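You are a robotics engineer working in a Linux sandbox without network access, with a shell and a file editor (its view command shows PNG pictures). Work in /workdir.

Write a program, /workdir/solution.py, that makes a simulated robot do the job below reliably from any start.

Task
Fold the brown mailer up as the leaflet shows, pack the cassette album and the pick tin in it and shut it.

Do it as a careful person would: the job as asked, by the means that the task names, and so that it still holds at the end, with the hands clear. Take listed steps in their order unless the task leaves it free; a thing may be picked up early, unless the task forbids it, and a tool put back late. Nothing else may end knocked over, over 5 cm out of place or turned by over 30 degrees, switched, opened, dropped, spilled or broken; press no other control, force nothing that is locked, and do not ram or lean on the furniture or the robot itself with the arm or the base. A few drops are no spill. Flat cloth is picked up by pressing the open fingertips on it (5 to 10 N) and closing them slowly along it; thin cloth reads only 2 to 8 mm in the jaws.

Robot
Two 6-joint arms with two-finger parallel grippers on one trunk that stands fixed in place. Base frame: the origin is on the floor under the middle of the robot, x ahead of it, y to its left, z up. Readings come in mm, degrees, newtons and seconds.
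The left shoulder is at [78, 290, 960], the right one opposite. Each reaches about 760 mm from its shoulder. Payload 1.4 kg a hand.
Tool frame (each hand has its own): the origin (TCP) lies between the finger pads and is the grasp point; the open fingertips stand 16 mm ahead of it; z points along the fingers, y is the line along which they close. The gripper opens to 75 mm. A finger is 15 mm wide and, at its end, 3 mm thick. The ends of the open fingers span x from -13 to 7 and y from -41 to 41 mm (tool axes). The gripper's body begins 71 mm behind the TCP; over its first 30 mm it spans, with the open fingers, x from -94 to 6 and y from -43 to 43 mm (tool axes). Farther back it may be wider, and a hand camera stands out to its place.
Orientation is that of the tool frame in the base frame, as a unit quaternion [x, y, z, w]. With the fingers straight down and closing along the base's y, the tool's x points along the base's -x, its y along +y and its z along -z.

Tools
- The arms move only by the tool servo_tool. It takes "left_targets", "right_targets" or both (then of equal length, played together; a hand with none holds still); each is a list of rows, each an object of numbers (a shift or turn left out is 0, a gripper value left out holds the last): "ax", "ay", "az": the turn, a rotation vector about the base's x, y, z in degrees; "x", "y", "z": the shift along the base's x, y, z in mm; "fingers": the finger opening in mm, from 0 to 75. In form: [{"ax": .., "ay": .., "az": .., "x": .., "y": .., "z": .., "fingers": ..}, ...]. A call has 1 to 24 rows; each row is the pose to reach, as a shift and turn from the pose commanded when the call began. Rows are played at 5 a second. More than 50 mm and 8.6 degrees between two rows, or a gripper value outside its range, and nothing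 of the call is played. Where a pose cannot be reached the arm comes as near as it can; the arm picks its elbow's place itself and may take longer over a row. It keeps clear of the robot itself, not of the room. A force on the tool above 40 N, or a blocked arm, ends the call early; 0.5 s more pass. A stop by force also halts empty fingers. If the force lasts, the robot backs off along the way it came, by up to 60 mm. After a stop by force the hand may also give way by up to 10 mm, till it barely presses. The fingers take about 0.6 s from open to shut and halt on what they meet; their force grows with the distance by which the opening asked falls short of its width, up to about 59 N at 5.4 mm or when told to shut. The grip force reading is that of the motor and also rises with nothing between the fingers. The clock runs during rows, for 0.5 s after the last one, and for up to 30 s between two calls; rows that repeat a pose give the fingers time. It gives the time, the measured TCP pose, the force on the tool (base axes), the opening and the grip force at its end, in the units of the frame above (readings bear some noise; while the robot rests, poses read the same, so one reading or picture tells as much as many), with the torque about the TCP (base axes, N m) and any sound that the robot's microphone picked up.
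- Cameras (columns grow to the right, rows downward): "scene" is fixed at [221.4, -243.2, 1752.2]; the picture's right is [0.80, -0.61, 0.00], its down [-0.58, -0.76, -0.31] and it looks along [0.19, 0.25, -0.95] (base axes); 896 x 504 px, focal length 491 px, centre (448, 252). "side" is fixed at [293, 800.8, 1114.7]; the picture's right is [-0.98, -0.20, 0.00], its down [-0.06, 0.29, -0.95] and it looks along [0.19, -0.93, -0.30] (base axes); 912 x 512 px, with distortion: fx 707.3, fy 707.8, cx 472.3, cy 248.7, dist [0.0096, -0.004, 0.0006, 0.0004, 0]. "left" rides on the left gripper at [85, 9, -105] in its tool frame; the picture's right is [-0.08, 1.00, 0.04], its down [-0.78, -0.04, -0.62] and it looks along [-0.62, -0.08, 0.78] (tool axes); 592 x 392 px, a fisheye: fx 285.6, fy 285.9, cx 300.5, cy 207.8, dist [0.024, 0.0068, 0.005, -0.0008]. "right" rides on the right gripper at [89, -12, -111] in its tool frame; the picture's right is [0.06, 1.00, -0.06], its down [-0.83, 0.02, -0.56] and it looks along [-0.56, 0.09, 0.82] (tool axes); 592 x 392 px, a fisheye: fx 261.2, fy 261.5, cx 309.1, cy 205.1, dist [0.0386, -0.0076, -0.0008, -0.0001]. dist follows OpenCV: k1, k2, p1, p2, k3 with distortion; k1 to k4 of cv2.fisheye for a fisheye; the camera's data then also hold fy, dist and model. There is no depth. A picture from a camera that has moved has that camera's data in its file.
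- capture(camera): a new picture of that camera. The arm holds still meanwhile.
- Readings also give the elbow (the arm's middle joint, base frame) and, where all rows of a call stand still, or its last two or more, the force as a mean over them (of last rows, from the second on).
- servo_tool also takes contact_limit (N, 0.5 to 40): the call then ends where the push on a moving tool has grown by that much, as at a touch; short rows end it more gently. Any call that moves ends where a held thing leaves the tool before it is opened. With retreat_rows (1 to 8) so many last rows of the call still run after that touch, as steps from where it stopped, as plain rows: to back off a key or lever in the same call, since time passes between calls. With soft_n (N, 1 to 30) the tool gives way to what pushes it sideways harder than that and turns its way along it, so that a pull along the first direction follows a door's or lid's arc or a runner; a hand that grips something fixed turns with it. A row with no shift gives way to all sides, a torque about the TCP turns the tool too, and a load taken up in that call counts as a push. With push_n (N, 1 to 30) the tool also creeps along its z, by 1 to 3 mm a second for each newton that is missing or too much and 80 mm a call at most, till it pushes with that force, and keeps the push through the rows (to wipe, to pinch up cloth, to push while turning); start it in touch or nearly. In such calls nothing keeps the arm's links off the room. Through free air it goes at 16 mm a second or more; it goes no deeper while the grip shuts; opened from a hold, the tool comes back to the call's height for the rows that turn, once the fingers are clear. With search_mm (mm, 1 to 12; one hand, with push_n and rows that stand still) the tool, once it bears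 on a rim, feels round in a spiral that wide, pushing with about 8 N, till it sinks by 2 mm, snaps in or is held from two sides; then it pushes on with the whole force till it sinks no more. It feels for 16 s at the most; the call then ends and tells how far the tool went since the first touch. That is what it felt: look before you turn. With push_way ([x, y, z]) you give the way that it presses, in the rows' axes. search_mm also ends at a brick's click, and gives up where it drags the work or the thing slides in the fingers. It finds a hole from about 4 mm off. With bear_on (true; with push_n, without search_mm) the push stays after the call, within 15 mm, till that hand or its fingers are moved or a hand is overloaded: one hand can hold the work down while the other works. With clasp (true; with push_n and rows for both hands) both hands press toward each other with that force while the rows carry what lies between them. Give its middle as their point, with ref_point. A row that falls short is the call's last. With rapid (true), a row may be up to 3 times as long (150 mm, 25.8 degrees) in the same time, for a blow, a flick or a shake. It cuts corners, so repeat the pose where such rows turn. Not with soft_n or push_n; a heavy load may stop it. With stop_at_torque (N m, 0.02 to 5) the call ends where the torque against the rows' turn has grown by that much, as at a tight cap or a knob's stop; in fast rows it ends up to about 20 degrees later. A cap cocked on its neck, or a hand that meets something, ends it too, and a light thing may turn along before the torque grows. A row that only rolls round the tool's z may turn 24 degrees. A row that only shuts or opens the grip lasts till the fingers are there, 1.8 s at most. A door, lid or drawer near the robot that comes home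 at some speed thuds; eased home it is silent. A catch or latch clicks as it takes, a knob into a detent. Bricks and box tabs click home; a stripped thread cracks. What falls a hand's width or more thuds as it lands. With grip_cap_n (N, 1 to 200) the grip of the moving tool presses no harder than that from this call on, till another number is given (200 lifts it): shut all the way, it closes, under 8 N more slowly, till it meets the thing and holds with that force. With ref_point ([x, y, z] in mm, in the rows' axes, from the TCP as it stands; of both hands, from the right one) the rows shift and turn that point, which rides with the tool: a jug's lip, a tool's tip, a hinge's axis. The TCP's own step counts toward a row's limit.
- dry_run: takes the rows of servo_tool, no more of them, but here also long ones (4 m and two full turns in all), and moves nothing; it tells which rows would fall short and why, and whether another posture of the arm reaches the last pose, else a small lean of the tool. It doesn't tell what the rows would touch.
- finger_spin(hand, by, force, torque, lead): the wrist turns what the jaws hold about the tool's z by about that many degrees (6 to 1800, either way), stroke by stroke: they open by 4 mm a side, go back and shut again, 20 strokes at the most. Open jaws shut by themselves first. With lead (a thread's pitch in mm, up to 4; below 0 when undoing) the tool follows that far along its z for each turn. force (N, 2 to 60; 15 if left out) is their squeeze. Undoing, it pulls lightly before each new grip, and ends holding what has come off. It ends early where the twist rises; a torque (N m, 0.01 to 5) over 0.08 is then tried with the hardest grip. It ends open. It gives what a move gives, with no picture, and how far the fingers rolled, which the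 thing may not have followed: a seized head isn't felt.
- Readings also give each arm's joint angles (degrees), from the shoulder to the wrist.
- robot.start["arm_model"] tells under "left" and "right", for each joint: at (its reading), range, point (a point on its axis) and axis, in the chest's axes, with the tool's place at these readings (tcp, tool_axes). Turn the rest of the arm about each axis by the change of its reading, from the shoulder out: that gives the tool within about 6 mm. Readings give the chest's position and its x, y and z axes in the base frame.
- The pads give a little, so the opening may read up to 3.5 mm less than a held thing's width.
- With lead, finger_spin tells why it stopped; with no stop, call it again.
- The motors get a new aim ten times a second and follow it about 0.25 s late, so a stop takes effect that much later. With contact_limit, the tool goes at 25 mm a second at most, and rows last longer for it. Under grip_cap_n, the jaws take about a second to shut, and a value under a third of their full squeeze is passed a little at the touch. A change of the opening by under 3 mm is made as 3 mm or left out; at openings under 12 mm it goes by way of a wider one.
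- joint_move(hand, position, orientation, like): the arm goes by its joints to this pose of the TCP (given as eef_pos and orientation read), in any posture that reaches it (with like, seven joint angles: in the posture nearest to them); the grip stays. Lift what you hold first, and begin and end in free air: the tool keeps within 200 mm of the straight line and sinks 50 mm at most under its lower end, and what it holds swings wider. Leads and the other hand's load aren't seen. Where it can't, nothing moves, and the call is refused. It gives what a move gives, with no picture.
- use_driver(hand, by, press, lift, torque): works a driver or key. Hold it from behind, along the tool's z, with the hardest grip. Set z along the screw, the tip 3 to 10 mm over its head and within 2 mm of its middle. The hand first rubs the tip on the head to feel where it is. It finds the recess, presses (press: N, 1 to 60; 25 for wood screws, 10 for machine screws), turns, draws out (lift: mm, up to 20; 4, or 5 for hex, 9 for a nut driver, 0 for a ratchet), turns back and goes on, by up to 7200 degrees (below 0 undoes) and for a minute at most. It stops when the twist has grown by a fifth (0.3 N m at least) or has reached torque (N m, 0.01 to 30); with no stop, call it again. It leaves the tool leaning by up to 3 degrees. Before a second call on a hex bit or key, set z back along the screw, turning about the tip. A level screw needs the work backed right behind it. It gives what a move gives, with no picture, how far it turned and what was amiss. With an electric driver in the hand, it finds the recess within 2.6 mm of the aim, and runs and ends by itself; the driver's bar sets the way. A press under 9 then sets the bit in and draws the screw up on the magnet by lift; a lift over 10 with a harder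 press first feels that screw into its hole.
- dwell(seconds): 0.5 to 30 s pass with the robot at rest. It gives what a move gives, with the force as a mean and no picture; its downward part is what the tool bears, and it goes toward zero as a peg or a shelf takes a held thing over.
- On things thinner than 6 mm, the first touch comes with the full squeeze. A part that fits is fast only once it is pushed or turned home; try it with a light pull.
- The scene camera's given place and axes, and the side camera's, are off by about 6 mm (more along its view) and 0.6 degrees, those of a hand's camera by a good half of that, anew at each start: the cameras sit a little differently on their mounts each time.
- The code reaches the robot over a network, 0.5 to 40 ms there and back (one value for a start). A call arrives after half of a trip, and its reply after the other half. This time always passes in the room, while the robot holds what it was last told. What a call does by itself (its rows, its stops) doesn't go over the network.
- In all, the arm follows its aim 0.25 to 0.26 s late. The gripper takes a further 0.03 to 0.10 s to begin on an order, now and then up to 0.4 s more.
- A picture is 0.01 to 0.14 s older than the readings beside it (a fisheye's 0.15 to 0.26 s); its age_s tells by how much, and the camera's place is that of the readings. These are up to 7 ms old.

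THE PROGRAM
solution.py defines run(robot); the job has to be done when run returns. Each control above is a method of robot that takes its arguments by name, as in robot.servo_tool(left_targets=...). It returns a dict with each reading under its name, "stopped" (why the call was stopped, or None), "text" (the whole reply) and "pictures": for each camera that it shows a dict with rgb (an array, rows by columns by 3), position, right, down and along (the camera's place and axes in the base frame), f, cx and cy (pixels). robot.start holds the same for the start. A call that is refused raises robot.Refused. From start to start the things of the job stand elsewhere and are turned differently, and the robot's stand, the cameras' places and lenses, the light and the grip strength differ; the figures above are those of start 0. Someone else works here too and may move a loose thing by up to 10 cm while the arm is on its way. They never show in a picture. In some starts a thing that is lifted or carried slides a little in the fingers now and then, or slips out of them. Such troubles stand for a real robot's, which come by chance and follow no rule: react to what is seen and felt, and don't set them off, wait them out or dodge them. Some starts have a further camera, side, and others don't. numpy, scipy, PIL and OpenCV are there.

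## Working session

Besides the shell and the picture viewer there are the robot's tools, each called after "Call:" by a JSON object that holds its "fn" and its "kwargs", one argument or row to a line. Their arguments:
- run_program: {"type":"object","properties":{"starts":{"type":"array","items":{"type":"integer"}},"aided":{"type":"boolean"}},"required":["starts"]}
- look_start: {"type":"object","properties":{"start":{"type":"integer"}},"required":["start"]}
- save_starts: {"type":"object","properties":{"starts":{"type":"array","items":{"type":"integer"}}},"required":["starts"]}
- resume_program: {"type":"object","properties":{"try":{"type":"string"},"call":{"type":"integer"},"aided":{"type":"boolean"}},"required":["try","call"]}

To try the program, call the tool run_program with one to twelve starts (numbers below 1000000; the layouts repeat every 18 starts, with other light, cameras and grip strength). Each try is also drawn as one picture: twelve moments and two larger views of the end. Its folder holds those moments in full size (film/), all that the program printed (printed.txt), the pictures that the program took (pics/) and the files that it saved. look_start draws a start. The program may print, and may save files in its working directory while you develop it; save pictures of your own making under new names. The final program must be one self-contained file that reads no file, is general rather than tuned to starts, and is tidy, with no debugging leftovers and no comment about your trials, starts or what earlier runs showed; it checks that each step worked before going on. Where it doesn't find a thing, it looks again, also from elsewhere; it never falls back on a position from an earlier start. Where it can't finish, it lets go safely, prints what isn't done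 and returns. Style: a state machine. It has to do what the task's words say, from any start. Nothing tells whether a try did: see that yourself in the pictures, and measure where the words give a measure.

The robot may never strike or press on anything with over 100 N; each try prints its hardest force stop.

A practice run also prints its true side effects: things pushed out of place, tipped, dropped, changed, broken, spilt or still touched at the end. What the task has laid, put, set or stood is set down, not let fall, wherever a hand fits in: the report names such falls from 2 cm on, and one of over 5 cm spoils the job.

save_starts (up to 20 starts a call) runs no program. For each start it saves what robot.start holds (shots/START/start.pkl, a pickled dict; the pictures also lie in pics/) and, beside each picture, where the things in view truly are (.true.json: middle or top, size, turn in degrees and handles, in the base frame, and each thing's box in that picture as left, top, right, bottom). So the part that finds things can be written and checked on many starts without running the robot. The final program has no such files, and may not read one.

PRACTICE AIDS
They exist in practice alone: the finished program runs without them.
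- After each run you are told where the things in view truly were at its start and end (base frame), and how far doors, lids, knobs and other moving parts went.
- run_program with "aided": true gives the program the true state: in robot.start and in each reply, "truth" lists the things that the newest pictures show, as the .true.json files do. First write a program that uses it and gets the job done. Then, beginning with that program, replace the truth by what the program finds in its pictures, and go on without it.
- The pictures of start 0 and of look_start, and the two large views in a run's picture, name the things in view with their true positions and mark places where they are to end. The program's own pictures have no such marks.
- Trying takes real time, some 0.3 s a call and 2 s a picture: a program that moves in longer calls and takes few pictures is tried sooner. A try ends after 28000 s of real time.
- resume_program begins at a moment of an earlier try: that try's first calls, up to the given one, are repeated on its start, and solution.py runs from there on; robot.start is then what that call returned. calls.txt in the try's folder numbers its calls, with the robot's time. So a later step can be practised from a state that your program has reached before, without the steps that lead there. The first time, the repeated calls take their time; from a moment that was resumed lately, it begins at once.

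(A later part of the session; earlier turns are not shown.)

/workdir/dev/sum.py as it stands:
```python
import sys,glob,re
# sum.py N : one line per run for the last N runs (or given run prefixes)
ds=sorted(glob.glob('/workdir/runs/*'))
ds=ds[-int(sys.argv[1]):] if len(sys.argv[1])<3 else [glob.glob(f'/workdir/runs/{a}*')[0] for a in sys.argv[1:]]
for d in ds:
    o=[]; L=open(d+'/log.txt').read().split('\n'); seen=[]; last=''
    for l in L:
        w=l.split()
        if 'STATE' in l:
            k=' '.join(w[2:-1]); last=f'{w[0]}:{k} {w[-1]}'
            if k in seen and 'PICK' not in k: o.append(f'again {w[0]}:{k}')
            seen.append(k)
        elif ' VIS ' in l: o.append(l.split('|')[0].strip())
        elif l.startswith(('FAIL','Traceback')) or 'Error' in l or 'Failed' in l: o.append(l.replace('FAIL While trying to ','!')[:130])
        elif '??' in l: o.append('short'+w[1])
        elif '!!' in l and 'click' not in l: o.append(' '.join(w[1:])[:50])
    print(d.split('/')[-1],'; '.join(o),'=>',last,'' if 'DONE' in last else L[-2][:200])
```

```bash
cd /workdir && python3 dev/sum.py 12; cat /tmp/rall.txt
```

```text
103_start37 again 57:HOOK_WING => 391:DONE t=864 
103_start38 again 257:HOOK_SIDE left; 282 VIS 42 e(5 -2 0) lwt:48/41 => 390:DONE t=818 
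103_start40 284 stopped in row 14 (left hand): the held thing ; !pack the cassette: a move was stopped: stopped in row 14 (left hand): the held thing left the tool; the commanded pose is now the; again 296:FIND_THINGS; again 313:PACK cassette left; 314 stopped in row 10 (left hand): the held thing ; !pack the cassette: a move was stopped: stopped in row 10 (left hand): the held thing left the tool; the commanded pose is now the; again 314:RECOVER; again 326:FIND_THINGS; again 344:PACK cassette left; 345 stopped in row 7 (left hand): the held thing l; !pack the cassette: a move was stopped: stopped in row 7 (left hand): the held thing left the tool; the commanded pose is now the ; again 345:RECOVER; again 357:FIND_THINGS; !pick up the cassette: the cassette is not where it should be; again 371:RECOVER; again 382:FIND_THINGS; again 400:PACK cassette left => 499:DONE t=1027 
103_start41 again 56:HOOK_WING; 340 VIS 44 e(2 -1 0) rlw:83/68; 351 VIS 46 e(2 -1 0) rlw:83/68; 358 VIS 39 e(3 0 0) rlw:81/68; again 358:FOLD_WING left; 365 VIS 43 e(3 -1 1) rlw:79/68; again 365:FOLD_WING left; again 372:FOLD_WING right; again 390:FOLD_WING left; again 408:FOLD_WING left; again 415:FOLD_WING left; FAIL Could not fold in the lid's left wing. Not done: shut the mailer. => 415:FOLD_WING left t=869 END bm=[403,5,747]-86/0 ca=[420,8,758]-86/90 pt=[411,6,775]4/0 rbe=90 riw=99 rwt=80 row=90 rlw=88 B=91 rfe=90 L=4 T=-1 F=90 liw=99 lwt=80 lfe=90 low=90 lbe=90 llw=11 l=[744,-56,878]-91/0
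103_start42 again 56:HOOK_WING; 304 stopped in row 7 (left hand): the held thing l; !pack the cassette: a move was stopped: stopped in row 7 (left hand): the held thing left the tool; the commanded pose is now the ; again 316:FIND_THINGS; again 334:PACK cassette left; 335 stopped in row 13 (left hand): the held thing ; !pack the cassette: a move was stopped: stopped in row 13 (left hand): the held thing left the tool; the commanded pose is now the; again 335:RECOVER; again 347:FIND_THINGS; again 365:PACK cassette left; again 425:FOLD_WING left; again 432:FOLD_WING left; again 439:FOLD_WING left; again 446:FOLD_WING left; again 453:FOLD_WING left; FAIL Could not fold in the lid's left wing. Not done: shut the mailer. => 453:FOLD_WING left t=957 END bm=[405,2,749]-89/0 ca=[400,9,759]89/90 pt=[415,0,776]0/0 riw=99 rwt=80 row=90 rfe=90 rbe=90 F=90 B=91 rlw=85 L=6 low=90 lfe=90 lbe=90 liw=99 lwt=80 llw=10 T=-8
103_start44 again 66:HOOK_WING; 286 VIS 37 e(0 -2 0) lwt:50/43; !pick up the tin: the tin is not where it should be; again 332:FIND_THINGS; 350 stopped in row 9 (right hand): the held thing ; !pack the tin: a move was stopped: stopped in row 9 (right hand): the held thing left the tool; the commanded pose is now the meas; again 350:RECOVER; again 362:FIND_THINGS; again 379:PACK tin right => 458:DONE t=1056 
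103_start45 again 57:HOOK_WING; 271 VIS 51 e(5 0 0) lbe:75/86 lwt:51/43; again 390:PRESS_LID left => 400:DONE t=848 
103_start46 341 VIS 24 e(1 1 0) T:63/50; 348 VIS 48 e(-1 0 0) T:64/50 => 361:DONE t=817 
103_start48  => 17:FIND_THINGS t=28 27 THING cassette (404 294 746 63 0 115 17 74) fit 1.23 2.72 e(-14 7 1) tilt 0
103_start49 again 67:HOOK_WING; short238; 283 VIS 49 e(1 2 -1) lwt:50/42 => 391:DONE t=828 
103_start50 again 57:HOOK_WING; 236 VIS 75 e(4 -1 1) rlw:28/15; 270 VIS 50 e(4 -1 0) lbe:74/88; 295 stopped in row 17 (left hand): the held thing ; !pack the cassette: a move was stopped: stopped in row 17 (left hand): the held thing left the tool; the commanded pose is now the; again 307:FIND_THINGS; !pick up the cassette: the cassette is not where it should be; again 321:RECOVER; again 332:FIND_THINGS; again 349:PACK cassette left; 351 stopped in row 6 (left hand): the force on the; !pack the cassette: a move was stopped: stopped in row 6 (left hand): the force on the tool passed its limit at 42 N (the readings; again 351:RECOVER; !get clear of the mailer and look at it: the mailer is not to be made out; again 360:RECOVER; !get clear of the mailer and look at it: the mailer is not to be made out; again 369:RECOVER; !get clear of the mailer and look at it: the mailer is not to be made out; again 378:RECOVER; short383; !get clear of the mailer and look at it: the mailer is not to be made out; again 387:RECOVER; FAIL Could not get clear of the mailer and look at it. Not done: pack the cassette, pack the tin, shut the mailer. => 387:RECOVER t=886 END bm=[433,4,748]-117/0 ca=[391,190,755]-65/90 pt=[343,-424,754]67/0 low=90 row=90 rwt=80 lfe=90 rbe=90 lwt=82 riw=99 liw=98 lbe=90 rfe=90 F=90 rlw=44 B=89 L=-3 T=43 l=[758,-13,879]-107/0
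103_start53 again 57:HOOK_WING; 248 VIS 71 e(6 -1 0) rlw:34/21; again 274:HOOK_SIDE left => 411:DONE t=967 
607 fit pct [ 6. 15. 31. 47. 63.] time [ 2.  6. 74.]
093 5 419 60 rlw=74(89) rwt=80(94) riw=99(85) | 093 8 330 45 lbe=70(84) | 093 8 362 54 rlw=47(32) | 096 19 102 49 B=48(66) | 096 19 113 56 rlw=16(28) | 096 19 380 35 rlw=83(34) | 096 30 347 66 T=82(-0) | 096 30 355 43 T=82(-0) | 096 30 362 29 T=83(-0) | 096 30 373 45 T=81(-0) | 096 30 380 38 T=78(-0) | 096 30 397 74 T=81(-1) | 096 30 411 58 lwt=80(94) liw=99(86) | 096 30 420 44 L=90(16) T=96(-4) lwt=80(94) rwt=80(94) riw=99(86) | 096 33 130 61 lfe=-5(-19)
```

```bash
cd /workdir && ls && wc -l src/* && python3 dev/sum.py 103 2>&1 | cut -c1-260 | head -60
```

```text
__pycache__
dev
pics
rp
runs
sc
shots
solution.py
src
start0
v
  164 src/a_geometry.py
  173 src/b_model.py
  389 src/c_vision.py
  187 src/d_motion.py
  737 src/e_job.py
  135 src/f_machine.py
 1785 total
103_start44 again 66:HOOK_WING; 286 VIS 37 e(0 -2 0) lwt:50/43; !pick up the tin: the tin is not where it should be; again 332:FIND_THINGS; 350 stopped in row 9 (right hand): the held thing ; !pack the tin: a move was stopped: stopped in row 9 (right hand): th
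```

```bash
cd /workdir && ls -d */103_start48 103_start48 2>/dev/null; D=$(ls -d */103_start48 | head -1); ls $D; tail -20 $D/printed.txt | cut -c1-300; tail -5 $D/calls.txt | cut -c1-300; cat dev/lg.sh
```

```text
runs/103_start48
calls.txt
cp000.pkl
cp001.pkl
cp003.pkl
cp006.pkl
cp009.pkl
cp012.pkl
cp015.pkl
cp017.pkl
cp018.pkl
cp019.pkl
cp023.pkl
cp024.pkl
film
film.png
log.txt
pics
printed.txt
solution.py
view002.pkl
view004.pkl
view005.pkl
view007.pkl
view008.pkl
view010.pkl
view011.pkl
view013.pkl
view014.pkl
view016.pkl
view017.pkl
view020.pkl
view021.pkl
view022.pkl
view025.pkl
view026.pkl
view027.pkl
23 39.9 s servo_tool
24 42.9 s servo_tool
25 42.9 s capture
26 42.9 s capture
27 43.0 s capture
#!/bin/bash
# lg.sh run from to [width]
awk -v a=$2 -v b=$3 '{n=($1~/^[0-9]+$/)?$1:(($2~/^[0-9]+$/)?$2:n)} n>=a&&n<=b' /workdir/runs/$1/log.txt | sed -E "s,(ca|pt)=[^ ]* ?,,g" | cut -c1-${4:-150}
```

```bash
cd /workdir && cat runs/103_start48/log.txt | cut -c1-220; cat runs/103_start48/printed.txt; ls -la runs/103_start48 | tail -40; free -m
```

```text
0 STATE SURVEY t=0
1 survey l(-96 419 191) g75 e(-1 -1 1) F(-1 0 0) r(-94 420 192) g75 e(1 0 2) F(-1 0 0)  bm=[365,-18,747]-63/0 ca=[418,287,783]-118/0 pt=[489,-366,753]-22/0
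3 calibrate l(-22 99 160) g75 e(-2 -1 0) F(-1 1 -1) r(-18 101 161) g75 e(2 1 1) F(-2 0 0)  
6 calibrate l(9 91 89) g75 e(-1 1 -1) F(0 0 1) r(8 90 88) g75 e(-2 0 -2) F(-1 0 0)  
9 calibrate l(140 75 70) g75 e(0 0 0) F(-1 1 0) r(137 75 68) g75 e(-3 0 -2) F(0 0 1)  
12 calibrate l(109 112 125) g75 e(-1 2 0) F(1 -1 0) r(111 112 126) g75 e(1 2 1) F(-3 -1 0)  
15 calibrate l(21 165 115) g75 e(1 0 0) F(-1 2 0) r(20 165 114) g75 e(0 0 -1) F(2 0 0)  
17 STATE FIND_THINGS t=28
18 travel l(73 191 173) g75 e(-1 2 -2) F(1 -1 0)  
19 travel r(-102 148 174) g75 e(-1 0 -1) F(1 0 0)  
23 travel l(182 372 156) g75 e(2 1 2) F(-1 0 0)  
24 travel r(-186 338 155) g75 e(3 -1 0) F(-1 -1 0)  
27 THING cassette (404 294 746 63 0 115 17 74) fit 1.23 2.72 e(-14 7 1) tilt 0
total 16776
drwxr-xr-x   4 agent agent    4096 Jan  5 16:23 .
drwxr-xr-x 160 agent agent    4096 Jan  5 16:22 ..
-rw-r--r--   1 agent agent     502 Jan  1  1970 calls.txt
-rw-r--r--   1 agent agent   53115 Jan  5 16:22 cp000.pkl
-rw-r--r--   1 agent agent   54089 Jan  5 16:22 cp001.pkl
-rw-r--r--   1 agent agent   54342 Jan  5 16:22 cp003.pkl
-rw-r--r--   1 agent agent   54342 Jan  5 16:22 cp006.pkl
-rw-r--r--   1 agent agent   55069 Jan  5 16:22 cp009.pkl
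-rw-r--r--   1 agent agent   55096 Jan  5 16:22 cp012.pkl
-rw-r--r--   1 agent agent   55113 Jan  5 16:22 cp015.pkl
-rw-r--r--   1 agent agent   55166 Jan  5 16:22 cp017.pkl
-rw-r--r--   1 agent agent   55191 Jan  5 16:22 cp018.pkl
-rw-r--r--   1 agent agent   55191 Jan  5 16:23 cp019.pkl
-rw-r--r--   1 agent agent   55213 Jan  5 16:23 cp023.pkl
-rw-r--r--   1 agent agent   55191 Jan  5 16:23 cp024.pkl
drwxr-xr-x   2 agent agent    4096 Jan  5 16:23 film
-rw-r--r--   1 agent agent 1578767 Jan  1  1970 film.png
-rw-r--r--   1 agent agent     932 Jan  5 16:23 log.txt
drwxr-xr-x   2 agent agent    4096 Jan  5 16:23 pics
-rw-r--r--   1 agent agent       0 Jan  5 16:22 printed.txt
-rw-r--r--   1 agent agent   98825 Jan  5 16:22 solution.py
-rw-r--r--   1 agent agent 1408439 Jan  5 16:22 view002.pkl
-rw-r--r--   1 agent agent  750472 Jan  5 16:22 view004.pkl
-rw-r--r--   1 agent agent  750472 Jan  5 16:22 view005.pkl
-rw-r--r--   1 agent agent  750472 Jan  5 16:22 view007.pkl
-rw-r--r--   1 agent agent  750472 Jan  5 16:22 view008.pkl
-rw-r--r--   1 agent agent  751199 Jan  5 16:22 view010.pkl
-rw-r--r--   1 agent agent  751199 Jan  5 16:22 view011.pkl
-rw-r--r--   1 agent agent  751226 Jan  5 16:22 view013.pkl
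-rw-r--r--   1 agent agent  751226 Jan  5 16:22 view014.pkl
-rw-r--r--   1 agent agent  751243 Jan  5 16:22 view016.pkl
-rw-r--r--   1 agent agent  751243 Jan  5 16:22 view017.pkl
-rw-r--r--   1 agent agent  751248 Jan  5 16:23 view020.pkl
-rw-r--r--   1 agent agent  751248 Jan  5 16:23 view021.pkl
-rw-r--r--   1 agent agent 1409456 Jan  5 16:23 view022.pkl
-rw-r--r--   1 agent agent  751248 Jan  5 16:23 view025.pkl
-rw-r--r--   1 agent agent  751248 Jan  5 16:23 view026.pkl
-rw-r--r--   1 agent agent 1409456 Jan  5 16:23 view027.pkl
               total        used        free      shared  buff/cache   available
Mem:            3983         386        2849          13        1011        3597
Swap:              0           0           0
```

```bash
cd /workdir && cat src/c_vision.py
```

```text
# ---------------------------------------------------------------- pictures

DIRECTIONS = 8
MODES = 14
LEVEL = (np.zeros(3, np.float32), np.eye(3, dtype=np.float32))
FINGER_APEX = np.array([5.6, 1.6, 14.3])
FINGER = np.array([(6, 0, 15), (6, 3, 15), (-13, 0, 15), (6, 0, -58), (6, 28, -58), (-35, 0, -66), (-35, 28, -66)])
PALM = np.array([(x, y, z) for x in (-94, -10) for y in (-50, 0, 50) for z in (-62, -150)])
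SHAPE = ["place", "table", "size"] + FOLDS
PLAY = np.array([0.12, 0.12, 0.15, 0.25, 0.25, 0.25])       # of the joints, in degrees


def sample(image, pixels):
    pixels = np.asarray(pixels, np.float32)
    return cv2.remap(image, pixels[..., 0], pixels[..., 1], cv2.INTER_LINEAR, borderValue=0)


def look_up(maps, layers, pixels):
    column, row = np.moveaxis(np.clip(np.rint(pixels), 0, np.array(maps.shape[:0:-1]) - 1).astype(int), -1, 0)
    return maps[layers, row, column]


class View:
    """One picture with its lens. For a camera on a hand, the arm's joint readings are given, and whether it is loaded."""

    def __init__(self, camera, picture, joints=None, loaded=False):
        self.camera, self.lens, self.joints = camera, picture, joints
        self.play = PLAY * (3 if loaded else 1)
        self.name = f"view {id(self)}"
        self.eye = np.array(picture["position"], float)
        self.axes = frame(picture["along"], picture["right"])
        if joints is not None:
            tcp, axes = forward(SIDE[camera], joints)[:2]
            self.eye, self.axes = (self.eye - tcp) @ axes, axes.T @ self.axes
        rgb = cv2.GaussianBlur(picture["rgb"].astype(np.float32), (0, 0), 0.7)
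        self.colour = np.log(rgb + 6) @ np.float32([[0.4, 2, 0], [0.45, -2, -1.5], [0.15, 0, 1.5]])
        self.colour[..., 1:] = cv2.GaussianBlur(self.colour[..., 1:], (0, 0), 1.0)
        light = cv2.morphologyEx(rgb.max(2), cv2.MORPH_CLOSE, np.ones((9, 9)))
        self.maps = {}
        self.lit = cv2.erode((light > 0.35 * np.percentile(light, 75)).astype(np.float32), np.ones((5, 5)))

    def mounted(self, values):
        """Where the camera truly sits on its mount."""
        mount = values[self.camera + " camera"]
        return self.eye + self.axes @ mount[:3], self.axes @ turn(mount[3:])

    def hide_hand(self, values, opening):
        """Leaves the camera's own hand out of the picture."""
        for corners in (PALM, *((FINGER + [0, opening / 2, 0]) * [1, s, 1] for s in (-1, 1))):
            cv2.fillConvexPoly(self.lit, cv2.convexHull(self.project(self.mounted(values), corners).astype(np.int32)), 0)

    def hide_balls(self, values, middles, radii):
        """Leaves what lies behind these balls out of the picture."""
        pose = self.pose(values)
        for pixel, radius in zip(self.project(pose, middles), radii * self.lens["f"] / cdist(middles, [pose[0]])[:, 0]):
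            cv2.circle(self.lit, pixel.astype(int).tolist(), int(radius), 0, -1)

    def pose(self, values):
        """Where the camera truly is in the room."""
        eye, axes = self.mounted(values)
        if self.joints is None:
            return eye, axes
        tcp, tool = true_pose(self.camera, self.joints + values.get(self.name, 0), values)
        return tcp + tool @ eye, tool @ axes

    def project(self, pose, points):
        x, y, z = np.moveaxis((points - pose[0]) @ pose[1], -1, 0)
        lens, k = self.lens, self.lens.get("dist")
        if lens.get("model") == "fisheye":
            radius = np.hypot(x, y) + 1e-9
            angle = np.arctan2(radius, z)
            scale = angle * np.polyval([k[3], k[2], k[1], k[0], 1], np.minimum(angle, 1.5) ** 2) / radius
            x, y = x * scale, y * scale
        else:
            x, y = x / np.maximum(z, 1), y / np.maximum(z, 1)
            if k is not None:
                r = np.minimum(x * x + y * y, 2)
                scale = np.polyval([k[4], k[1], k[0], 1], r)
                x, y = (x * scale + 2 * k[2] * x * y + k[3] * (r + 2 * x * x),
                        y * scale + 2 * k[3] * x * y + k[2] * (r + 2 * y * y))
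        return np.stack([lens["f"] * x + lens["cx"], lens.get("fy", lens["f"]) * y + lens["cy"]], -1)

    def edge_maps(self, radius):
        """For each direction: how much more edge there is within the radius than round about."""
        if radius not in self.maps:
            gx, gy = (cv2.Sobel(self.colour, cv2.CV_32F, i, 1 - i, scale=1 / 8) for i in (1, 0))
            angles = np.arange(DIRECTIONS, dtype=np.float32) * 180 / DIRECTIONS
            slopes = [np.linalg.norm(gx * cos(angle) + gy * sin(angle), axis=2) for angle in angles]
            disc = cv2.getStructuringElement(cv2.MORPH_ELLIPSE, (2 * radius + 1,) * 2)
            self.maps[radius] = np.zeros((DIRECTIONS, *self.lit.shape), np.float32)
            for i, along in enumerate(slopes):
                edge = np.maximum(slopes[i - DIRECTIONS // 2] - 1.5 * along - 0.006, 0)
                edge = cv2.GaussianBlur(cv2.dilate(edge / (edge + 0.03) * self.lit, disc), (0, 0), 0.5 + radius / 2)
                self.maps[radius][i, 1:-1, 1:-1] = (edge - cv2.blur(edge, (31 + 4 * radius,) * 2) * self.lit)[1:-1, 1:-1]
        return self.maps[radius]

    def edge_scores(self, radius, pose, points, tangents):
        maps, pixels = self.edge_maps(radius), self.project(pose, points)
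        way = self.project(pose, points + tangents) - pixels
        direction = np.rint(np.arctan2(way[..., 1], way[..., 0]) * DIRECTIONS / np.pi).astype(int) % DIRECTIONS
        return look_up(maps, direction, pixels)

    @cached_property
    def paint(self):
        """How much more orange, more teal and darker each pixel is than those round about."""
        light, red, blue = np.moveaxis(self.colour, -1, 0)
        small = median_filter(self.colour[4::8, 4::8, :2], (13, 13, 1))
        ground = cv2.resize(small, light.shape[::-1])
        maps = np.clip([np.minimum(red - np.maximum(ground[..., 1], 0.6), -0.6 - blue) / 0.3,
                        np.minimum(-0.1 - red, 0.3 - blue) / 0.25, (ground[..., 0] - light - 0.4) / 0.4], 0, 1)
        maps = np.array([shade - cv2.blur(shade, (121, 121)) for shade in maps])
        return np.pad(maps[:, 1:-1, 1:-1], ((0, 0), (1, 1), (1, 1)))

    def block_scores(self, values, name, blocks, blur):
        """For each block: how well its edges, give or take so many millimetres, and how well its colours fit."""
        pose, (middle, halves) = self.pose(values), block_frame(blocks)
        eye = np.linalg.solve(np.swapaxes(halves, 1, 2), np.swapaxes(pose[0] - middle, 1, 2))[..., 0]
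        radius = int(np.clip(blur * self.lens["f"] / np.linalg.norm(middle.mean(0) - pose[0]), 1, 8))
        points, along, one, other = block_edges(name)
        edges = self.edge_scores(radius, pose, middle + points @ halves, unit(along @ halves))
        spots, normals, colours = block_spots(name)
        paint = look_up(self.paint, colours, self.project(pose, middle + spots @ halves))
        areas = np.maximum(eye @ normals.T - 1, 0)
        return np.array([np.average(edges, 1, (np.maximum(eye @ one.T, eye @ other.T) > 1) + 1e-9), np.average(paint, 1, areas + 1e-9)])

    def match(self, values, lines, reach):
        """Finds the mailer's lines within reach of where they should be: numbers, pixels, normals."""
        pose = self.pose(values)
        points, outward, normals, kinds, _ = lines
        pixels = self.project(pose, points)
        along = unit(self.project(pose, points + np.cross(normals, outward)) - pixels)
        across = along[:, ::-1] * [1, -1]
        scale = ((self.project(pose, points + outward) - pixels) * across).sum(1)
        across *= np.sign(scale)[:, None]
        half = np.abs(((self.project(pose, points + normals * CARD / 2) - pixels) * across).sum(1))
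        dark = np.where(kinds == CUT, (((pose[0] - points) * outward).sum(1) > 0) & (half > 0.3), kinds != BEND)
        half = np.where(kinds == CUT, half, 2 * np.abs(scale) * (kinds != BEND))[:, None]
        steps = np.arange(-reach - 1, reach + 1.5, 0.5)

        def read(image, offset):
            spots = pixels[:, None] + (steps + offset)[..., None] * across[:, None]
            return np.mean([sample(image, spots + k * along[:, None]) for k in (-3, -1, 1, 3)], 0)

        inside, outside = read(self.colour, -half - 1.5), read(self.colour, half + 1.5)
        middle = (read(self.colour, -half / 2) + read(self.colour, half / 2))[..., 0] / 2
        ridge = np.minimum(inside, outside)[..., 0] * 0.6 + (inside + outside)[..., 0] * 0.2 - middle
        step = np.linalg.norm(read(self.colour, half + 1) - read(self.colour, half - 1), axis=2) - 0.03
        strength = np.where(dark[:, None], ridge, step)
        liking = np.maximum(strength, 0) * np.exp(-0.7 * (steps / reach) ** 2)
        peaks = (strength[:, 1:-1] >= strength[:, :-2]) & (strength[:, 1:-1] > strength[:, 2:])
        i, k = np.arange(len(points)), (liking[:, 1:-1] * peaks).argmax(1) + 1
        before, best, after = strength[i, k - 1], strength[i, k], strength[i, k + 1]
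        offset = steps[k] + 0.25 * (before - after) / (before - 2 * best + after - 1e-9)
        good = peaks[i, k - 1] & (best > 0.025) & (read(self.lit, 0 * half)[i, k] > 0.99)
        good &= (kinds != UNSEEN) & ~hidden_by_mailer(values, pose[0], points)
        if good.any():
            tint = inside[i, k, 1:]
            good &= np.linalg.norm(tint - np.median(tint[good], 0), axis=1) < 0.35
        return i[good], (pixels + across * offset[:, None])[good], across[good]

    def fingertips(self, opening):
        """The pixels of the two fingertips, which stand dark against the card."""
        light = cv2.resize(self.colour[..., 0], None, fx=4, fy=4, interpolation=cv2.INTER_CUBIC)
        found = []
        for s in (-1, 1):
            apex = FINGER_APEX * [1, s, 1] + [0, s * opening / 2, 0]
            pixel, root = self.project((self.eye, self.axes), np.array([apex, apex - [5, 0, 15]]))
            left, top = (4 * pixel - 100).astype(int)
            patch = light[top:top + 240, left:left + 200]
            dark = patch < np.log(np.exp(np.percentile(patch, [4, 60])).mean())
            _, labels, stats, _ = cv2.connectedComponentsWithStats(dark.astype(np.uint8))
            spots = (np.argwhere(labels == 1 + stats[1:, 4].argmax())[:, ::-1] + [left, top] - 1.5) / 4
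            height = spots @ unit(pixel - root)
            found.append(spots[height > height.max() - 1.5].mean(0))
        return np.array(found)


def evidence(values, views):
    """How much speaks for this state of the mailer: its lines in view count for it where they show, else against it."""
    points, outward, normals, kinds, _ = mailer_lines(values)
    points, tangents, total = points[kinds <= BEND], np.cross(normals, outward)[kinds <= BEND], 0
    for view in views:
        pose = view.pose(values)
        pixels = view.project(pose, points)
        shown = ~hidden_by_mailer(values, pose[0], points) & (sample(view.lit, pixels[None])[0] > 0.99)
        crowd = np.maximum(1 - cdist(pixels[shown], pixels[shown]) / 3.5, 0).sum(1)
        total += ((view.edge_scores(1 if view.joints is None else 2, pose, points, tangents)[shown] - 0.25) / crowd).sum()
    return total


class Belief:
    """What is known of the arms, the cameras and the mailer: named values with their covariance."""

    def __init__(self):
        self.values, self.cov = {}, np.zeros((0, 0))
        self.random = np.random.default_rng(0)
        self.set("place", [375, 0, 0], [70, 100, 20])
        self.set("table", 740, 12)
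        self.set("size", USUAL_SIZE, [5, 4, 3])
        for name in FOLDS:
            self.set(name, 0, 0)
        self.set("scene camera", np.zeros(6), [6, 6, 12, 0.6, 0.6, 0.6])
        for hand in HANDS:
            self.set(hand + " camera", np.zeros(6), [4, 4, 6, 0.4, 0.4, 0.4])
            self.set(hand + " joints", [0] * 6 + [0, 0.25, 0, 0.6, 1, 0.4] + [0] * 6,
                     [0.8, 0.8, 0.8, 2.5, 2.5, 3] + [0, 0.2, 0.3, 0.5, 0.5, 0.5] + [10, 6, 5, 0.4, 0.5, 0])

    def __getitem__(self, name):
        value = self.values[name]
        return value[0] if len(value) == 1 else value

    def slots(self, *names):
        owners = np.array([name for name, value in self.values.items() for _ in value])
        return np.concatenate([np.flatnonzero(owners == name) for name in names])

    def drop(self, name):
        if name in self.values:
            slots = self.slots(name)
            self.cov = np.delete(np.delete(self.cov, slots, 0), slots, 1)
            del self.values[name]

    def set(self, name, value, spread):
        self.drop(name)
        self.values[name] = np.array(value, float, ndmin=1)
        self.cov = np.pad(self.cov, (0, len(self.values[name])))
        self.doubt(name, spread)

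    def doubt(self, name, spread):
        slots = self.slots(name)
        self.cov[slots, slots] += np.square(spread)

    def spread(self, name):
        return np.sqrt(np.diag(self.cov)[self.slots(name)])

    def moved(self, change):
        ends = np.cumsum([len(value) for value in self.values.values()])
        return {name: value + change[end - len(value):end] for (name, value), end in zip(self.values.items(), ends)}

    def slopes(self, function, names):
        """A function's value, and its derivatives by those of the named values that are in doubt."""
        value = function(self.values)
        slopes = np.zeros(value.shape + (len(self.cov),))
        for slot in self.slots(*names):
            if self.cov[slot, slot] > 0:
                slopes[..., slot] = (function(self.moved(0.01 * (np.arange(len(self.cov)) == slot))) - value) / 0.01
        return value, slopes

    def seen_from(self, view, points, slopes):
        """Points of the room and their derivatives, in a camera's axes."""
        names = [name for name in (view.camera + " camera", view.camera + " joints", view.name) if name in self.values]
        pose, pose_slopes = self.slopes(lambda values: np.vstack(view.pose(values)), names)
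        return ((points - pose[0]) @ pose[1:],
                pose[1:].T @ (slopes - pose_slopes[0]) + np.tensordot(points - pose[0], pose_slopes[1:], 1))

    def weigh(self, slopes, misses, noise, done):
        """The change that best explains the misses, outliers apart, and the covariance after it."""
        change = np.zeros(len(self.cov))
        for _ in range(5):
            weighted = slopes.T / (4 * (noise ** 2 + (misses - slopes @ change) ** 2))
            cov = np.linalg.solve(np.eye(len(change)) + self.cov @ (weighted @ slopes), self.cov)
            change = cov @ (weighted @ (misses + slopes @ done)) - done
        return change, (cov + cov.T) / 2

    def learn_fingertips(self, view, opening):
        def pixels(values):
            tips = np.array([(FINGER_APEX + [0, opening / 2, 0]) * [1, s, 1] for s in (-1, 1)])
            return view.project(view.mounted(values), tips).ravel()

        expected, slopes = self.slopes(pixels, [view.camera + " camera"])
        misses = view.fingertips(opening).ravel() - expected
        if np.abs(misses[:2] - misses[2:]).max() < 14:
            gain = self.cov @ slopes.T @ np.linalg.inv(slopes @ self.cov @ slopes.T + np.eye(4))
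            self.values, self.cov = self.moved(gain @ misses), self.cov - gain @ slopes @ self.cov

    def search(self, views, radii, count=2500):
        """Tries many states drawn from the belief, ever more closely, and takes the one that fits the edges best."""
        strengths, ways = np.linalg.eigh(self.cov)
        root = ways * np.sqrt(np.maximum(strengths, 0))
        _, outward, normals, kinds, _ = mailer_lines(self.values)
        points, point_slopes = self.slopes(lambda values: mailer_lines(values)[0], SHAPE)
        sights, angular = [], []
        for view in views:
            eye, axes = view.pose(self.values)
            use = (kinds <= BEND) & ~hidden_by_mailer(self.values, eye, points) & (unit(points - eye) @ axes[:, 2] > 0.4)
            seen, slopes = self.seen_from(view, points[use], point_slopes[use])
            sights.append((view, seen.astype(np.float32), slopes @ root, (np.cross(normals, outward)[use] @ axes).astype(np.float32)))
            angular.append(np.cross(slopes @ root, (seen / (seen ** 2).sum(1)[:, None])[..., None], axis=1) * view.lens["f"])
        angular = np.vstack(angular)
        modes = np.linalg.eigh(np.tensordot(angular, angular, ((0, 1), (0, 1))))[1][:, -MODES:]
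        sizes = np.sqrt(np.percentile(((angular @ modes) ** 2).sum(1), 95, axis=0)) + 1e-9
        draws = self.random.normal(size=(count, MODES)) * 1.2 * np.minimum(1, sizes / radii[0])
        for radius in np.repeat(radii, 2):
            draws[-1] = 0
            scores = sum(view.edge_scores(radius, LEVEL, seen + np.tensordot(draws, slopes @ modes, (1, 2)).astype(np.float32), tangents).sum(1)
                         for view, seen, slopes, tangents in sights)
            best = draws[np.argsort(0.15 * (draws ** 2).sum(1) - scores)[:30]]
            jitter = self.random.normal(size=(600, MODES)) * np.minimum(0.4, 0.6 * radius / sizes)
            draws = np.vstack([best, np.repeat(best, 20, 0) + jitter])
        change = root @ modes @ best[0]
        self.values = self.moved(change)
        return change

    def refine(self, views, reaches, done=0):
        """Fits all values to the lines in the views. Gives the numbers of the points that agree, view by view."""
        done = done + np.zeros(len(self.cov))
        for reach in reaches:
            lines = mailer_lines(self.values)
            points, point_slopes = self.slopes(lambda values: mailer_lines(values)[0], SHAPE)
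            slopes, misses, agreeing = [], [], []
            for view in views:
                numbers, pixels, across = view.match(self.values, lines, reach)
                seen, seen_slopes = self.seen_from(view, points[numbers], point_slopes[numbers])
                expected = view.project(LEVEL, seen)
                lens = ((view.project(LEVEL, seen[:, None] + 0.01 * np.eye(3)) - expected[:, None]) * across[:, None]).sum(2)
                slopes.append(np.einsum("ij,ijk->ik", lens / 0.01, seen_slopes))
                misses.append(((pixels - expected) * across).sum(1))
                agreeing.append(numbers[np.abs(misses[-1]) < 1.2])
            change, cov = self.weigh(np.vstack(slopes), np.concatenate(misses), max(0.6, reach / 5), done)
            self.values, done = self.moved(change), done + change
        self.cov = cov
        return agreeing

    def copy(self):
        other = Belief()
        other.values, other.cov = dict(self.values), self.cov.copy()
        return other

    def found_anew(self, view):
        """The belief after looking for the mailer all over the table, and how many of its points agree with the view."""
        trials = []
        for yaw in range(-36, 37, 18):
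            trial = self.copy()
            trial.set("place", self["place"] + [0, 0, yaw], [70, 100, 8])
            trials.append((trial, len(trial.refine([view], (5, 3, 2, 2), trial.search([view], (5, 3, 2), 6000))[0])))
        return max(trials, key=lambda pair: pair[1])

    def find_thing(self, name, views, blocks):
        """The block that fits a thing best, beginning from these, and how well its edges and its colours fit."""
        usual = np.array(THINGS[name])
        for blur in (9, 9, 6, 6, 4, 4, 2.5, 2.5, 1.5, 1.5):
            fits = sum(view.block_scores(self.values, name, blocks, blur) for view in views)
            scores = (2 * fits[0] + fits[1]) * (1 - 3 * ((blocks[:, 5:] / usual - 1) ** 2).sum(1) - blocks[:, 4] / 900)
            best, fit, blocks = blocks[scores.argmax()], fits[:, scores.argmax()], blocks[np.argsort(-scores)]
            cells = blocks[:, :5] // (2 * blur * np.array([1, 1, 1, 3, 1]))
            kept = blocks[np.sort(np.unique(cells, axis=0, return_index=True)[1])[:int(10 * blur)]]
            jitter = self.random.normal(size=(30, *kept.shape)) * [blur / 1.5, blur / 1.5, 0, blur, 0, *(usual / 50)]
            blocks = np.vstack([kept, *(kept + jitter)])
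        return best, fit

    def scatter(self, block, reach, count):
        """So many blocks like this one, whose first values differ from its by up to the reach."""
        return block + self.random.uniform(-1, 1, (count, 8)) * np.pad(reach, (0, 8 - len(reach)))

    def scan(self, views, names):
        """Tries these creases all along their course, and takes other angles for them if those fit clearly better."""
        keys, now = np.reshape(COURSES[names], (-1, len(names))), np.array([self[name] for name in names])
        step = 1.5 if names[0] in ("back", "lid") else 3
        course = np.vstack([np.linspace(a, b, int(np.abs(b - a).max() / step) + 1) for a, b in zip(keys, keys[1:])] + [now])
        scores = np.array([evidence({**self.values, **dict(zip(names, angles[:, None]))}, views) for angles in course])
        near = np.abs(course - now).max(1) < 3.5 * step
        rival, gain = self.copy(), scores[~near].max() - scores[near].max()
        for name, angle in zip(names, course[~near][scores[~near].argmax()]):
            rival.set(name, angle, 2.5 * step)
        cov = rival.cov
        if -8 < gain < 2.5:
            rival.refine(views, (6, 3, 2))
            gain = evidence(rival.values, views) - scores[near].max() - 5
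        if gain >= 2.5:
            self.values, self.cov = rival.values, cov
        return gain >= 2.5

    def track(self, views, courses=()):
        """Follows the mailer from where it should be, and checks these courses. Gives the evidence for the result."""
        riding = [view for view in views if view.joints is not None]
        for view in riding:
            self.set(view.name, np.zeros(6), view.play)
        for _ in range(3):
            before = self.cov
            self.refine(views, (6, 3, 2), self.search(views, (8, 4, 2)))
            after, self.cov = self.cov, before
            if not [names for names in courses if self.scan(views, names)]:
                self.cov = after
                break
        result = evidence(self.values, views)
        for view in riding:
            self.drop(view.name)
        return result
```

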